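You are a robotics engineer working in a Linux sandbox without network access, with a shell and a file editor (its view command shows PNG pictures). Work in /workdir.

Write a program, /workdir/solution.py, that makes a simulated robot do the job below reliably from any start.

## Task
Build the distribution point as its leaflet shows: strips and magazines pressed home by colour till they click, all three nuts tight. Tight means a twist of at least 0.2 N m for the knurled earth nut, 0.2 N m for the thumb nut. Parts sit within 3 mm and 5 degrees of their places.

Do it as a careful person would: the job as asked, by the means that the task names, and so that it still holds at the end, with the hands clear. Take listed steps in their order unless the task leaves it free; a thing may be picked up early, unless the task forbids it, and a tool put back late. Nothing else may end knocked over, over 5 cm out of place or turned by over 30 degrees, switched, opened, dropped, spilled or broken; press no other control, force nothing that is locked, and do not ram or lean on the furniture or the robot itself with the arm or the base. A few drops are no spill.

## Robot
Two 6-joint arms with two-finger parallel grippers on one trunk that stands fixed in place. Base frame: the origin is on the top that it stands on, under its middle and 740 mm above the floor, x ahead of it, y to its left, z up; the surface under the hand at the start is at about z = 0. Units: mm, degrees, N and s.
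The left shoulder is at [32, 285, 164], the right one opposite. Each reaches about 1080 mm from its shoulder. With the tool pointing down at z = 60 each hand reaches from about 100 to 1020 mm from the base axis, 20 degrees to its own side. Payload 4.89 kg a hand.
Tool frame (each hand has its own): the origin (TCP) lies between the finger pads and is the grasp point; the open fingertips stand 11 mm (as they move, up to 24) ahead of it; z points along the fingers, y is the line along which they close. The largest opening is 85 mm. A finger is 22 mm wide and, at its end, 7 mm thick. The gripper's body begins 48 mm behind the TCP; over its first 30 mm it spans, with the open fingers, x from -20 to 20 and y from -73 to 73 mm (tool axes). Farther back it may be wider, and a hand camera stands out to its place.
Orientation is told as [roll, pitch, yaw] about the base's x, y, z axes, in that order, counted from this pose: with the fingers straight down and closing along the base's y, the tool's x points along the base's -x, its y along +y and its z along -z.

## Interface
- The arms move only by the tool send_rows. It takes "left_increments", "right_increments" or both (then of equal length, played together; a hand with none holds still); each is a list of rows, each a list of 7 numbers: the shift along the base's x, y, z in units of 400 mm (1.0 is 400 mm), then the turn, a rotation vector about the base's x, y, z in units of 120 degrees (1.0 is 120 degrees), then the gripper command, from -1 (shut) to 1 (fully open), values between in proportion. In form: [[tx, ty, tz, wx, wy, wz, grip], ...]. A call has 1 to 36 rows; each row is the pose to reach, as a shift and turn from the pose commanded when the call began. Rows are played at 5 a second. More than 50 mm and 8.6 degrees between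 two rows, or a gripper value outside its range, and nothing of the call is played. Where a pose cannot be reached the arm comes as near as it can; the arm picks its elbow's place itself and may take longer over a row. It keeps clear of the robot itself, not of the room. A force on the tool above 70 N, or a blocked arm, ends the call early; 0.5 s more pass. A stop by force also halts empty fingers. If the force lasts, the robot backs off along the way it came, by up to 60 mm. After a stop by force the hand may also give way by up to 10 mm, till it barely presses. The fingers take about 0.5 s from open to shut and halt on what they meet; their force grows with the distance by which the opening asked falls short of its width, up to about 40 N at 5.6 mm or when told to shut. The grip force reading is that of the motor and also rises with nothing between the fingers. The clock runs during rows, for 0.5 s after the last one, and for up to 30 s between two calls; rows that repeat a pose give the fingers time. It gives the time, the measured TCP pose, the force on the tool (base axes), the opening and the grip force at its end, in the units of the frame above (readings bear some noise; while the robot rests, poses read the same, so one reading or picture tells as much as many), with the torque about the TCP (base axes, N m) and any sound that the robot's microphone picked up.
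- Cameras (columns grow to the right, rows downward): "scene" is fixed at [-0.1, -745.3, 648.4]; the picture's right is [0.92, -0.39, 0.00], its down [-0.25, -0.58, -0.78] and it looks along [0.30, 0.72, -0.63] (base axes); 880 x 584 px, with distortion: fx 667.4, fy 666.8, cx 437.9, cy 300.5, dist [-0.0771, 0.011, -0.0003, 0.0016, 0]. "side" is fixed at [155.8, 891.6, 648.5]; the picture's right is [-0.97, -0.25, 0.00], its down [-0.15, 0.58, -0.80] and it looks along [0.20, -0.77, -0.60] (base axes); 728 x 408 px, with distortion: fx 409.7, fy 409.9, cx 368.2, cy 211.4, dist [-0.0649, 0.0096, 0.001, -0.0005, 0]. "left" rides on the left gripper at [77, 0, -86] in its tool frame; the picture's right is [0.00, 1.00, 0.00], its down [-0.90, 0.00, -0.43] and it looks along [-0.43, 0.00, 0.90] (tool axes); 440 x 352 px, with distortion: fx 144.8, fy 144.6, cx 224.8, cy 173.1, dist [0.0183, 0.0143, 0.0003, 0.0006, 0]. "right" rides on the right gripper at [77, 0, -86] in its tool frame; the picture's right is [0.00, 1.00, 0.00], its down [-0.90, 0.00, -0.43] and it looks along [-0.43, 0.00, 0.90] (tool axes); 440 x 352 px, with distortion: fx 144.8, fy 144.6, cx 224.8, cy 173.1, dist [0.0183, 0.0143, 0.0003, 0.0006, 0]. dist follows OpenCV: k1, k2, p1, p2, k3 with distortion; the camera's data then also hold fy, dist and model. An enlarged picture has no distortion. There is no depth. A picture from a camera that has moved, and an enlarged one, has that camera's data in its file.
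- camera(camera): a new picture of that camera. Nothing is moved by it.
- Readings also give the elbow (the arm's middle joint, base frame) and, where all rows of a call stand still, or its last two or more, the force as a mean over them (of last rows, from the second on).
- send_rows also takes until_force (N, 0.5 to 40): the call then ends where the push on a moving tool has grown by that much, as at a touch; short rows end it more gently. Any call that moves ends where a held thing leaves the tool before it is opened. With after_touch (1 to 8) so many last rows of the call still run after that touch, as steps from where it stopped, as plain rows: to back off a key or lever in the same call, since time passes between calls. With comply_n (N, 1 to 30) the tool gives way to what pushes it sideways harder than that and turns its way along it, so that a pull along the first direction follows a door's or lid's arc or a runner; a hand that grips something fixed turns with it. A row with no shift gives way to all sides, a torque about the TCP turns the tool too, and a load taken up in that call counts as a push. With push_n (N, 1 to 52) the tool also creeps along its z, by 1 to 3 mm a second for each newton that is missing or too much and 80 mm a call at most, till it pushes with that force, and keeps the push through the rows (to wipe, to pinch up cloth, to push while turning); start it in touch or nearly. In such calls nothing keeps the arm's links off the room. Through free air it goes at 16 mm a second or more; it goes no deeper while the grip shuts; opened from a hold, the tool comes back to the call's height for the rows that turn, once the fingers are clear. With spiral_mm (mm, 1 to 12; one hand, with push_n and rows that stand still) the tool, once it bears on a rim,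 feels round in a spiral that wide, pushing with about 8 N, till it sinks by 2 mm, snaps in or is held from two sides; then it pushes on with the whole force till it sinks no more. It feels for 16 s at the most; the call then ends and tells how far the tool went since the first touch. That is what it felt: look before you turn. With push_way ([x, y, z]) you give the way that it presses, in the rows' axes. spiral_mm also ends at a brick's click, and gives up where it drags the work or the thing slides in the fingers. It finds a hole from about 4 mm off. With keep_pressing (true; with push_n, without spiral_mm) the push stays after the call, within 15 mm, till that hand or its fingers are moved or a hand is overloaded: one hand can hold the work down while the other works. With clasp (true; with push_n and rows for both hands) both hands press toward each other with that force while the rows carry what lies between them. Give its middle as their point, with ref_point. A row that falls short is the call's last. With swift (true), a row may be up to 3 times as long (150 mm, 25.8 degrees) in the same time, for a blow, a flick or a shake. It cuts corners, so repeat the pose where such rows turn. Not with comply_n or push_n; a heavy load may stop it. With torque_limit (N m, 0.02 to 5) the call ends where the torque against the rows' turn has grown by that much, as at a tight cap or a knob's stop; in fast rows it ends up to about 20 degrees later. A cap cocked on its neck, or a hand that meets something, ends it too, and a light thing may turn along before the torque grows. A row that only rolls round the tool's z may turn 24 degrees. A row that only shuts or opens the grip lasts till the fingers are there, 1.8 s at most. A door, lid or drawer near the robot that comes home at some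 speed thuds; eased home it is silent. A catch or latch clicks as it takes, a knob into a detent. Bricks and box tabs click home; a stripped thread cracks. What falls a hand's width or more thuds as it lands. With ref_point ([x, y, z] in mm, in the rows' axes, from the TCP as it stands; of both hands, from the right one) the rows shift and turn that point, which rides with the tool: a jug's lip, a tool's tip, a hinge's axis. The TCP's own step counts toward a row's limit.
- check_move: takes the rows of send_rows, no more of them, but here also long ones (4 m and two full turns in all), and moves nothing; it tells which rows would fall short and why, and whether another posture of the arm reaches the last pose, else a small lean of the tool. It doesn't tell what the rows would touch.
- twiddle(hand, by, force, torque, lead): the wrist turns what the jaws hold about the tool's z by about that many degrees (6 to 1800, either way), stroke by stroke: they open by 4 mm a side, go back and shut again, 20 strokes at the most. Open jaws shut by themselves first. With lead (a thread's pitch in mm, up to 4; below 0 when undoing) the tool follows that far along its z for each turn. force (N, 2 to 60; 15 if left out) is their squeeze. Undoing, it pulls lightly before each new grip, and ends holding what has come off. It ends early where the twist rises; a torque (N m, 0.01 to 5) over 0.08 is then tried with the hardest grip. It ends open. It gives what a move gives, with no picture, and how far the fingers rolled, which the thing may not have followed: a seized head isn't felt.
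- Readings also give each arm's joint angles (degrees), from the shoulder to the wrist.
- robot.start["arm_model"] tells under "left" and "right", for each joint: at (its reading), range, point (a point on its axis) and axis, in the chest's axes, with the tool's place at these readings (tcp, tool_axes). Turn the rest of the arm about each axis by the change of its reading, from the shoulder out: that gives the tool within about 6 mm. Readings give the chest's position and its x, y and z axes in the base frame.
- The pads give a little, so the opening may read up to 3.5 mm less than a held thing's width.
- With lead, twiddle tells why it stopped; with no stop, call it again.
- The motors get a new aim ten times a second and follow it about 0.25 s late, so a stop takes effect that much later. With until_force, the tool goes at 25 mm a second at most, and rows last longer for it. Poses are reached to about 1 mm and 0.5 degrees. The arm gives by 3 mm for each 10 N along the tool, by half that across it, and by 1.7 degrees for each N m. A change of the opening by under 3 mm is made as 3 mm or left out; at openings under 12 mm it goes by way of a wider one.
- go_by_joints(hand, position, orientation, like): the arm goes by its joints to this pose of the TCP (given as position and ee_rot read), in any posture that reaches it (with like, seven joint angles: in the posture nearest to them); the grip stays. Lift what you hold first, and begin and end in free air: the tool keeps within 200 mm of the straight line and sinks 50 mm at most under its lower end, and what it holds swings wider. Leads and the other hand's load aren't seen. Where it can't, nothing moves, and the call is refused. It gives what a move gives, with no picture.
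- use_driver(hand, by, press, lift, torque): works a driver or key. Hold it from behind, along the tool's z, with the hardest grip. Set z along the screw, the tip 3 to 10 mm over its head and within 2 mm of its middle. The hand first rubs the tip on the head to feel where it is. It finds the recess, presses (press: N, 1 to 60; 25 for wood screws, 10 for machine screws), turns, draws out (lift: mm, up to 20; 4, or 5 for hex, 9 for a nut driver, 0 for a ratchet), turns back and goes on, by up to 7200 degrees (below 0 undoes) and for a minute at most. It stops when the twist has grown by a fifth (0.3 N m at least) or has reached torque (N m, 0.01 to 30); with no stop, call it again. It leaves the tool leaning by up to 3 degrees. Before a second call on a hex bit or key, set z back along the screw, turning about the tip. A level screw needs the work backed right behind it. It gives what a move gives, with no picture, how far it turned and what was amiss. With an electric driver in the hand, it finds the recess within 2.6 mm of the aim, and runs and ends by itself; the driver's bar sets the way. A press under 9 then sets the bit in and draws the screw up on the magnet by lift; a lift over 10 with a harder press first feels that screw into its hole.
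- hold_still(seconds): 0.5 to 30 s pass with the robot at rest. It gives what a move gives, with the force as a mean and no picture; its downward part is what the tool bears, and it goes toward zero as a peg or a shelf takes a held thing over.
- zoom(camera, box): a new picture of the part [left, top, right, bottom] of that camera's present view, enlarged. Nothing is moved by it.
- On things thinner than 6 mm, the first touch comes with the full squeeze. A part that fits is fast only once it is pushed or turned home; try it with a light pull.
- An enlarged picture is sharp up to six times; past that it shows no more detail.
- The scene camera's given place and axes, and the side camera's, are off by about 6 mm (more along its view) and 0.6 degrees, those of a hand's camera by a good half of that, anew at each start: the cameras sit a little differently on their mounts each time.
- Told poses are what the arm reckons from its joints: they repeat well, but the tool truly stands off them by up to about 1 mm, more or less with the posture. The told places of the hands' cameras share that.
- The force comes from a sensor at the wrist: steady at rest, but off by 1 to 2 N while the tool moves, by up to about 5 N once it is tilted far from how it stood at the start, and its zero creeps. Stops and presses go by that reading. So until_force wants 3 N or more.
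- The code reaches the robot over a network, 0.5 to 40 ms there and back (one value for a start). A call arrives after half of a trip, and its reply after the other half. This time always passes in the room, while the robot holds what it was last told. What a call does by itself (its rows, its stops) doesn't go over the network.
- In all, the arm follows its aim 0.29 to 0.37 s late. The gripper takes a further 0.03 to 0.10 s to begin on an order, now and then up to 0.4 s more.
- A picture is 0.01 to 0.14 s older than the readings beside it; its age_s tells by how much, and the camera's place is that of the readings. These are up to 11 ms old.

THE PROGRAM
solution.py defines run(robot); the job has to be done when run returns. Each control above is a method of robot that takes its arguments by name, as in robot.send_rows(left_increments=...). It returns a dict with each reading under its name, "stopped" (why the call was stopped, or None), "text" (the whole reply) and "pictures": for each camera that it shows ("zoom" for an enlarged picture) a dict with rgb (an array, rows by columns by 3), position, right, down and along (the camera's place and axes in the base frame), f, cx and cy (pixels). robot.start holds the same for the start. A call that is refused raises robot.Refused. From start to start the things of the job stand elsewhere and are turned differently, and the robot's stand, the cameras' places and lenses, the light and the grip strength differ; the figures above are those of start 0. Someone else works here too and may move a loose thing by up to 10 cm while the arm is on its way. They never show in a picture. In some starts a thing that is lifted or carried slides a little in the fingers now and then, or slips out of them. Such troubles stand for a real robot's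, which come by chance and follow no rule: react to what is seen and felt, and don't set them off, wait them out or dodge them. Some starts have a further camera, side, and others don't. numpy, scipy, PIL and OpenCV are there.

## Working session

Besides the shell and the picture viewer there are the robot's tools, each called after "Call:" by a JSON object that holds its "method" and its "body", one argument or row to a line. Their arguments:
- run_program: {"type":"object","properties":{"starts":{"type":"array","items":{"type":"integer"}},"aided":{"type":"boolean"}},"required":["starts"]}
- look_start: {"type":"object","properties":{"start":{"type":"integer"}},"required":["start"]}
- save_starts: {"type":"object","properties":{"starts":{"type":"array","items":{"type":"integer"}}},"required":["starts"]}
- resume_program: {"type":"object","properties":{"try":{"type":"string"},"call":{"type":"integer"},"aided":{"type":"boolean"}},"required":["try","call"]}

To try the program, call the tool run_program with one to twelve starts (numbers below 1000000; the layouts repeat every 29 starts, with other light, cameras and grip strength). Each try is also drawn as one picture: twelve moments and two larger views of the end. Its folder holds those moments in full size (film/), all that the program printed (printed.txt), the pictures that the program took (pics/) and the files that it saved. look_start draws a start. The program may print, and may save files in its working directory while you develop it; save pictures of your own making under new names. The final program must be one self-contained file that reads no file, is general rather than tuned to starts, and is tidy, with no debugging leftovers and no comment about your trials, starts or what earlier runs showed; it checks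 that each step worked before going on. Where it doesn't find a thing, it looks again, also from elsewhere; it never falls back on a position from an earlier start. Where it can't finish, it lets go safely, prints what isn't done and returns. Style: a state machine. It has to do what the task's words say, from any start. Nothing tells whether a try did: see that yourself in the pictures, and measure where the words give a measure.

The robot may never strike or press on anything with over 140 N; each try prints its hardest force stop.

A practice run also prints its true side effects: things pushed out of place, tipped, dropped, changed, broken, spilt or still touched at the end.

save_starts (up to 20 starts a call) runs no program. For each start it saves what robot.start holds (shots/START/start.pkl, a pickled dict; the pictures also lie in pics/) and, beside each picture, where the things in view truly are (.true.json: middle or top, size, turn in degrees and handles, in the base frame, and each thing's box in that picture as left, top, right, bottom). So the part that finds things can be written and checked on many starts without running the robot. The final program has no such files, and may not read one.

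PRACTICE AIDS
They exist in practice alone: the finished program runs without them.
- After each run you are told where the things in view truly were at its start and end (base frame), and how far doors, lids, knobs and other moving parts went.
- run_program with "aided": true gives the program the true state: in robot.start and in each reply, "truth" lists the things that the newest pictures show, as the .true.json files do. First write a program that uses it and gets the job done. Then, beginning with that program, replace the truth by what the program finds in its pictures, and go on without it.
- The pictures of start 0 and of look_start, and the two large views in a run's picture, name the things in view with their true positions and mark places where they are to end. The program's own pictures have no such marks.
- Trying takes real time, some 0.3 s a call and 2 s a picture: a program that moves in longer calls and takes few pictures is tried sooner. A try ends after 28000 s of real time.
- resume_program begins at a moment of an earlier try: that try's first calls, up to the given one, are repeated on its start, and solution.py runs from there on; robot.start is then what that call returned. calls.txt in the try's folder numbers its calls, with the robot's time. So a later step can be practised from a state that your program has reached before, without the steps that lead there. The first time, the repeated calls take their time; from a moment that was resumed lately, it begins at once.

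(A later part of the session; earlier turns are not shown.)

```bash
cd /workdir && ls -la . dev && wc -l dev/*.py
```

```text
.:
total 92
drwxr-xr-x  8 agent agent  4096 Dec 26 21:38 .
drwxr-xr-x 22 root  root   4096 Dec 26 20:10 ..
drwx------  3 agent agent  4096 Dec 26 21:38 .config
drwxr-xr-x  2 agent agent  4096 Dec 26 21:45 dev
-rw-r--r--  1 agent agent  1004 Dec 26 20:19 lay.py
-rw-r--r--  1 agent agent 19627 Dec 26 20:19 layouts.txt
drwxr-xr-x  2 agent agent  4096 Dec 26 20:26 pics
drwxr-xr-x 26 agent agent  4096 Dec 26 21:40 runs
drwxr-xr-x 34 agent agent  4096 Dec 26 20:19 shots
-rw-r--r--  1 agent agent 29791 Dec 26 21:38 solution.py
drwxr-xr-x  3 agent agent  4096 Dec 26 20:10 start0

dev:
total 216
drwxr-xr-x 2 agent agent  4096 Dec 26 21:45 .
drwxr-xr-x 8 agent agent  4096 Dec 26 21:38 ..
-rw-r--r-- 1 agent agent  9172 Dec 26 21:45 a_geom.py
-rw-r--r-- 1 agent agent  5040 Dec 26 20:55 b_things.py
-rw-r--r-- 1 agent agent  3640 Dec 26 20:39 base.py
-rw-r--r-- 1 agent agent   293 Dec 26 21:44 build.py
-rw-r--r-- 1 agent agent  7835 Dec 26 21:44 c_vision.py
-rw-r--r-- 1 agent agent  1045 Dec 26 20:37 cal0.pkl
-rw-r--r-- 1 agent agent  1595 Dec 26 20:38 cal1.pkl
-rw-r--r-- 1 agent agent   196 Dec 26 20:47 calR.pkl
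-rw-r--r-- 1 agent agent 11724 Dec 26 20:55 d_arm.py
-rw-r--r-- 1 agent agent  1232 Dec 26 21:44 dv.py
-rw-r--r-- 1 agent agent 33771 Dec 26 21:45 lib.py
-rw-r--r-- 1 agent agent   761 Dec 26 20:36 m1.py
-rw-r--r-- 1 agent agent  1022 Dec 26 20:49 m10.py
-rw-r--r-- 1 agent agent   893 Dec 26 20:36 m2.py
-rw-r--r-- 1 agent agent   913 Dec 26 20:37 m3.py
-rw-r--r-- 1 agent agent  1784 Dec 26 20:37 m4.py
-rw-r--r-- 1 agent agent  1558 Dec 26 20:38 m5.py
-rw-r--r-- 1 agent agent  1182 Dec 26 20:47 m6.py
-rw-r--r-- 1 agent agent  3160 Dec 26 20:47 m7.py
-rw-r--r-- 1 agent agent  1593 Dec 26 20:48 m8.py
-rw-r--r-- 1 agent agent  1115 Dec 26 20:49 m9.py
-rw-r--r-- 1 agent agent  6168 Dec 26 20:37 meas.py
-rwxr-xr-x 1 agent agent   146 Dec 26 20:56 mkexp.sh
-rw-r--r-- 1 agent agent   447 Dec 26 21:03 mont.py
-rw-r--r-- 1 agent agent  4117 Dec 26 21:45 mounts.pkl
-rw-r--r-- 1 agent agent  2587 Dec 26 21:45 p1.py
-rw-r--r-- 1 agent agent   870 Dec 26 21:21 sl.py
-rw-r--r-- 1 agent agent   598 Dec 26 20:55 t1.py
-rw-r--r-- 1 agent agent   857 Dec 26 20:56 x1.py
-rw-r--r-- 1 agent agent  1191 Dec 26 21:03 x2.py
-rw-r--r-- 1 agent agent   450 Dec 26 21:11 x3.py
-rw-r--r-- 1 agent agent   767 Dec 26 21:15 x4.py
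-rw-r--r-- 1 agent agent   987 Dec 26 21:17 x5.py
-rw-r--r-- 1 agent agent  1918 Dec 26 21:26 x6.py
-rw-r--r-- 1 agent agent   997 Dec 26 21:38 x7.py
-rw-r--r-- 1 agent agent  2973 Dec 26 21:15 x_common.py
   207 dev/a_geom.py
    99 dev/b_things.py
    65 dev/base.py
     8 dev/build.py
   136 dev/c_vision.py
   215 dev/d_arm.py
    22 dev/dv.py
   657 dev/lib.py
    16 dev/m1.py
    13 dev/m10.py
    18 dev/m2.py
    16 dev/m3.py
    29 dev/m4.py
    21 dev/m5.py
    19 dev/m6.py
    44 dev/m7.py
    21 dev/m8.py
    18 dev/m9.py
   109 dev/meas.py
     8 dev/mont.py
    43 dev/p1.py
    10 dev/sl.py
    10 dev/t1.py
    19 dev/x1.py
    25 dev/x2.py
    12 dev/x3.py
    15 dev/x4.py
    22 dev/x5.py
    36 dev/x6.py
    22 dev/x7.py
    55 dev/x_common.py
  2010 total
```

```bash
cd /workdir/dev && cat a_geom.py b_things.py
```

```text
"""Builds the distribution point: earth bar and nut, grommets, strips, magazines, cover and thumb nuts.

The hand cameras are calibrated on the case, every thing is measured by fitting its edges to enlarged
pictures, and a state machine takes the parts through find, pick, turn over, fit and check.
Units are mm, degrees, N and s; poses are 4 x 4 matrices in the base frame unless named otherwise.
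"""
import itertools
import math

import cv2
import numpy as np
from scipy.spatial.transform import Rotation

# ---------------------------------------------------------------------------------------------- geometry

X, Y, Z = np.eye(3)


def pose(rot=None, at=(0, 0, 0)):
    out = np.eye(4)
    if rot is not None:
        out[:3, :3] = rot
    out[:3, 3] = at
    return out


def shift(x=0.0, y=0.0, z=0.0):
    return pose(at=(x, y, z))


def rotvec_matrix(radians):
    return cv2.Rodrigues(np.asarray(radians, float))[0]


def turn(axis, degrees):
    return pose(rotvec_matrix(np.asarray(axis, float) * math.radians(degrees)))


def inv(p):
    return pose(p[:3, :3].T, -p[:3, :3].T @ p[:3, 3])


def apply(p, points):
    return np.asarray(points, float) @ p[:3, :3].T + p[:3, 3]


def unit(v):
    return v / np.maximum(np.linalg.norm(v, axis=-1, keepdims=True), 1e-12)


def rotvec_of(p):
    """The turn of a pose as a rotation vector in degrees."""
    return Rotation.from_matrix(p[:3, :3]).as_rotvec(degrees=True)


def from_twist(twist):
    """A pose from a shift and a rotation vector in degrees."""
    return pose(rotvec_matrix(np.radians(twist[3:])), twist[:3])


def to_twist(p):
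    return np.concatenate([p[:3, 3], rotvec_of(p)])


def gap(a, b):
    """Distance and angle between two poses."""
    d = to_twist(inv(a) @ b)
    return np.linalg.norm(d[:3]), np.linalg.norm(d[3:])


def heading(p):
    return math.degrees(math.atan2(p[1, 0], p[0, 0]))


def on_table(x, y, yaw):
    return shift(x, y) @ turn(Z, yaw)


def wrap(degrees):
    return (degrees + 180.0) % 360.0 - 180.0


class Solid:
    """A rigid thing made of boxes and upright cylinders, with the edges that a picture of it shows."""

    def __init__(self, boxes=(), cylinders=(), rings=(), lines=(), spacing=2.0):
        # boxes: (x0, x1, y0, y1, z0, z1, colour); cylinders: (x, y, radius, z0, z1, colour)
        # rings: (x, y, z, radius) and lines: (start, end) are further edges; a colour ending in "~" shows none
        spans = np.array([b[:6] for b in boxes], float).reshape(-1, 3, 2)
        self.low, self.high = spans.min(2), spans.max(2)
        self.cylinders = np.array([c[:5] for c in cylinders], float).reshape(-1, 5)
        self.colours = [b[6] for b in boxes] + [c[5] for c in cylinders]
        self.spacing = spacing
        c = self.cylinders
        self.all_low = np.vstack([self.low, np.c_[c[:, :2] - c[:, 2:3], c[:, 3]]])
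        self.all_high = np.vstack([self.high, np.c_[c[:, :2] + c[:, 2:3], c[:, 4]]])
        self.bounds = np.array([self.all_low.min(0), self.all_high.max(0)])
        self.corners = np.array(list(itertools.product(*self.bounds.T)))
        edges = [*self._box_edges(), *self._round_edges(rings), *self._line_edges(lines)]
        edges = np.vstack(edges) if edges else np.zeros((0, 9))
        self.points, self.tangents, self.outward = edges[:, :3], edges[:, 3:6], edges[:, 6:]

    def piece_at(self, points):
        """The index of the last piece that holds each point, or -1."""
        p = points[:, None]
        c = self.cylinders
        in_box = ((p > self.low) & (p < self.high)).all(2)
        in_cylinder = (np.hypot(p[..., 0] - c[:, 0], p[..., 1] - c[:, 1]) < c[:, 2]) \
            & (p[..., 2] > c[:, 3]) & (p[..., 2] < c[:, 4])
        inside = np.hstack([in_box, in_cylinder])
        return np.where(inside.any(1), inside.shape[1] - 1 - inside[:, ::-1].argmax(1), -1)

    def _true_edges(self, points, tangents, first, second):
        """Keeps the points where the surface bends or changes its colour."""
        offsets = np.array([a * first + b * second for a, b in ((1, 1), (1, -1), (-1, -1), (-1, 1))])
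        pieces = np.array([self.piece_at(points + 0.03 * o) for o in offsets])
        names = np.array(self.colours + [""])[pieces]
        filled = pieces >= 0
        kinds = np.array([len(set(n) - {""}) for n in names.T])
        count = filled.sum(0)
        keep = ((count == 1) | (count == 3) | ((count == 2) & (kinds == 2))) & ~np.char.endswith(names, "~").any(0)
        outward = unit((offsets * ~filled[..., None]).sum(0))
        return np.hstack([points, tangents, outward])[keep]

    def _box_edges(self):
        for low, high in zip(self.low, self.high):
            for axis in range(3):
                length = high[axis] - low[axis]
                if length < 2.5:
                    continue
                count = max(1, int(length / self.spacing))
                u, v = (axis + 1) % 3, (axis + 2) % 3
                for a, b in itertools.product((low[u], high[u]), (low[v], high[v])):
                    points = np.zeros((count, 3))
                    points[:, axis] = low[axis] + (np.arange(count) + 0.5) * length / count
                    points[:, u], points[:, v] = a, b
                    along, first, second = (np.tile(np.eye(3)[k], (count, 1)) for k in (axis, u, v))
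                    yield self._true_edges(points, along, first, second)

    def _round_edges(self, rings):
        circles = [(x, y, z, r, False) for x, y, r, z0, z1 in self.cylinders for z in (z0, z1)]
        for x, y, z, radius, drawn in circles + [(*ring, True) for ring in rings]:
            count = max(16, int(2 * math.pi * radius / self.spacing))
            angle = np.arange(count) * 2 * math.pi / count
            radial = np.c_[np.cos(angle), np.sin(angle), np.zeros(count)]
            points, tangents, up = (x, y, z) + radius * radial, np.cross(Z, radial), np.tile(Z, (count, 1))
            yield np.hstack([points, tangents, up]) if drawn else self._true_edges(points, tangents, radial, up)

    @staticmethod
    def _line_edges(lines, count=12):
        for start, end in np.array(lines, float):
            points = np.linspace(start, end, count)
            yield np.hstack([points, np.tile(unit(end - start), (count, 1)), np.zeros((count, 3))])

    def edges_from(self, eye):
        """Edge points, their tangents and outward directions, with the outlines of cylinders seen from the eye."""
        points, tangents, outward = [self.points], [self.tangents], [self.outward]
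        for (x, y, radius, z0, z1), colour in zip(self.cylinders, self.colours[len(self.low):]):
            count = int((z1 - z0) / self.spacing)
            distance = math.hypot(eye[0] - x, eye[1] - y)
            if count < 2 or distance < 1.5 * radius or colour.endswith("~"):
                continue
            for sign in (1, -1):
                angle = math.atan2(eye[1] - y, eye[0] - x) + sign * math.acos(radius / distance)
                radial = np.array([math.cos(angle), math.sin(angle), 0.0])
                heights = z0 + (np.arange(count) + 0.5) * (z1 - z0) / count
                points.append((x, y, 0) + radius * radial + heights[:, None] * Z)
                tangents.append(np.tile(Z, (count, 1)))
                outward.append(np.tile(radial, (count, 1)))
        return np.vstack(points), np.vstack(tangents), np.vstack(outward)

    def first_hit(self, starts, ends, margin=0.0):
        """For each segment the piece that it meets first (or -1), and how far along it that is."""
        starts, ends = np.broadcast_arrays(starts, ends)
        way = ends - starts
        way = np.where(np.abs(way) < 1e-9, 1e-9, way)
        a = (self.all_low - margin - starts[:, None]) / way[:, None]
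        b = (self.all_high + margin - starts[:, None]) / way[:, None]
        enter, leave = np.minimum(a, b).max(2), np.maximum(a, b).min(2)
        if len(self.cylinders):
            offset = starts[:, None, :2] - self.cylinders[:, :2]
            square = (way[:, :2] ** 2).sum(1)[:, None]
            middle = -(offset * way[:, None, :2]).sum(2) / square
            spread = middle ** 2 - ((offset ** 2).sum(2) - (self.cylinders[:, 2] + margin) ** 2) / square
            half = np.where(spread > 0, np.sqrt(np.abs(spread)), -1e9)
            n = len(self.low)
            enter[:, n:] = np.maximum(enter[:, n:], middle - half)
            leave[:, n:] = np.minimum(leave[:, n:], middle + half)
        enter = np.where((enter < leave) & (leave > 0) & (enter < 1), enter, np.inf)
        depth = enter.min(1)
        return np.where(np.isfinite(depth), enter.argmin(1), -1), depth

    def distance(self, points):
        """How far each point is from the pieces' bounding boxes (below 0 inside)."""
        d = np.maximum(self.all_low - points[:, None], points[:, None] - self.all_high)
        return (np.linalg.norm(np.maximum(d, 0), axis=2) + np.minimum(d.max(2), 0)).min(1)


def mirrored(boxes, x=False, y=False):
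    """The boxes together with their mirror images."""
    boxes = list(boxes)
    if x:
        boxes += [(-b[1], -b[0], *b[2:]) for b in boxes]
    if y:
        boxes += [(b[0], b[1], -b[3], -b[2], *b[4:]) for b in boxes]
    return boxes


# ------------------------------------------------------------------------------------------------ things
# Each thing's frame has its origin under its middle as it stands upright, x along its length.

COLOURS = ("green", "orange", "blue")
ROW_Y = {"green": -12.0, "orange": 26.0, "blue": 64.0}     # the strips' rows across the case
STUD_Y, POST_X, SLOT_X = -60.0, 87.0, 65.0
WALL_TOP, STUD_TOP, POST_TOP = 31.0, 45.0, 98.0


def case_solid(fine):
    boxes = [(-106, 106, -94, 94, 0, 4.5, "grey"), (-106, 106, 90.1, 94, 0, WALL_TOP, "grey"),
             (-53, 53, -94, -90.1, 0, WALL_TOP, "grey"), (-106, 106, -94, -90.1, 0, 11.1, "grey"),
             (-35.8, 35.8, STUD_Y - 10.3, STUD_Y + 10.3, 1, 20.7, "grey")]
    boxes += mirrored([(102.1, 106, -94, 94, 0, WALL_TOP, "grey"), (77, 106, -94, -90.1, 0, WALL_TOP, "grey"),
                       (52.35, 65.7, -27.8, 80, 1, 20.9, "steel")], x=True)
    boxes += [(-52, 52, y - 7, y + 7, 3, 4.5, colour) for colour, y in ROW_Y.items()]
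    cylinders = [(0, STUD_Y, 3, 10, STUD_TOP - 1.2, "brass")]
    for x in (POST_X, -POST_X):
        cylinders += [(x, 0, 2.9, 20, POST_TOP - 1.6, "steel"), (x, 0, 6, 1, 29.4, "grey")]
    if fine:
        boxes += mirrored([(52.6, 66.1, y - 13.5, y + 13.5, 19, 29.4, "steel~") for y in ROW_Y.values()], x=True)
        boxes += mirrored([(24, 34.5, STUD_Y + s * 7, STUD_Y + s * 10.5, 10, 25, "grey~") for s in (1, -1)], x=True)
    return Solid(boxes, cylinders, spacing=3.0)


def strip_solid(colour, fine):
    boxes = [(-62, 62, -10, 10, 0, 19.8, colour)] + mirrored([(-52, 52, 3, 9, 19, 24.6, colour)], y=True)
    return Solid(boxes + mirrored([(-51.3, 51.3, 3, 9, 24.5, 31.4, "white")], y=True), spacing=1.5)


def magazine_solid(colour, fine):
    boxes = [(-57.75, 57.75, -10.95, 10.95, 10.8, 27.4, colour), (-48, 48, -2.8, 2.8, 1.6, 11, "brass")]
    boxes += mirrored([(52.5, 57.75, -10.95, 10.95, 0, 11, colour)], x=True)
    if fine:
        boxes += [(-53, 53, -6.45, 6.45, 27, 27.8, "black")]
        boxes += [(10.4 * i - 50.55, 10.4 * i - 43.05, -5.15, 5.15, 27, 28.5, "white") for i in range(10)]
    else:
        boxes += [(-52, 52, -6, 6, 27, 28, "white")]
    return Solid(boxes, spacing=1.5)


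def bar_solid(colour, fine):
    rings = [(0, 0, 12, 3.8)] + [(x, 0, 12, 2.95) for x in (-30, -21, 21, 30)]
    return Solid([(-35.75, 35.75, -6.85, 6.85, 0, 12, colour)], rings=rings, spacing=1.0)


def grommet_solid(colour, fine):
    boxes = mirrored([(-15.9, 15.9, 2.55, 7.45, 0, 19.2, colour)], y=True) + [(-11.6, 11.6, -4, 4, 0, 19.2, colour)]
    return Solid(boxes, spacing=1.0)


def nut_solid(colour, fine):
    cylinders = [(0, 0, 12.8, 5, 15.2, colour), (0, 0, 8, 0, 6, colour)]
    return Solid(cylinders=cylinders, rings=[(0, 0, 15.6, 3.2)], spacing=1.0)


def cover_solid(colour, fine):
    """The cover's opaque parts: its rim, corner posts, handle and the rings round its holes."""
    boxes = mirrored([(102.8, 106.25, -94.25, 94.25, 0, 7.8, "black")], x=True)
    boxes += mirrored([(-106.25, 106.25, 90.8, 94.25, 0, 7.8, "black")], y=True)
    boxes += mirrored([(102.8, 106.25, 90.8, 94.25, 0, 54, "black")], x=True, y=True)
    rings = [(x, 0, 54.1, r) for x in (POST_X, -POST_X) for r in (3.9, 9.35)]
    return Solid(boxes + [(-34.45, 34.45, -6.7, 6.7, 54, 74.3, "grey")], rings=rings, spacing=2.0)


class Thing:
    """A thing of the job: its shape, and where it is believed to be."""

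    def __init__(self, name, kind, colour, solid):
        self.name, self.kind, self.colour = name, kind, colour
        self.solid, self.sketch = solid(True), solid(False)
        low, high = self.solid.bounds
        self.size, self.middle = high - low, (low + high) / 2
        self.block = Solid([(low[0], high[0], low[1], high[1], low[2], high[2], "~")])
        self.pose = None        # in the base frame, while it lies loose
        self.seat = None        # in the case's frame, once it is fitted

    def resting(self, up):
        """Its pose with the given axis of its own upward and its middle over the origin of the table."""
        up = np.asarray(up, float)
        along = Z if up[0] else X
        lying = pose(np.array([along, np.cross(up, along), up]))
        return shift(z=abs(up @ self.size) / 2) @ lying @ pose(at=-self.middle)


def make_case():
    return Thing("case", "case", "grey", case_solid)


def make_parts():
    makers = {"bar": bar_solid, "nut": nut_solid, "grommet": grommet_solid, "strip": strip_solid,
              "magazine": magazine_solid, "cover": cover_solid}
    wanted = [("earth bar", "bar", "brass"), ("earth nut", "nut", "brass"),
              ("first grommet", "grommet", "black"), ("second grommet", "grommet", "black")]
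    wanted += [(f"{colour} {kind}", kind, colour) for kind in ("strip", "magazine") for colour in COLOURS]
    wanted += [("cover", "cover", "black"), ("first thumb nut", "nut", "black"), ("second thumb nut", "nut", "black")]
    return [Thing(name, kind, colour, lambda fine: makers[kind](colour, fine)) for name, kind, colour in wanted]
```

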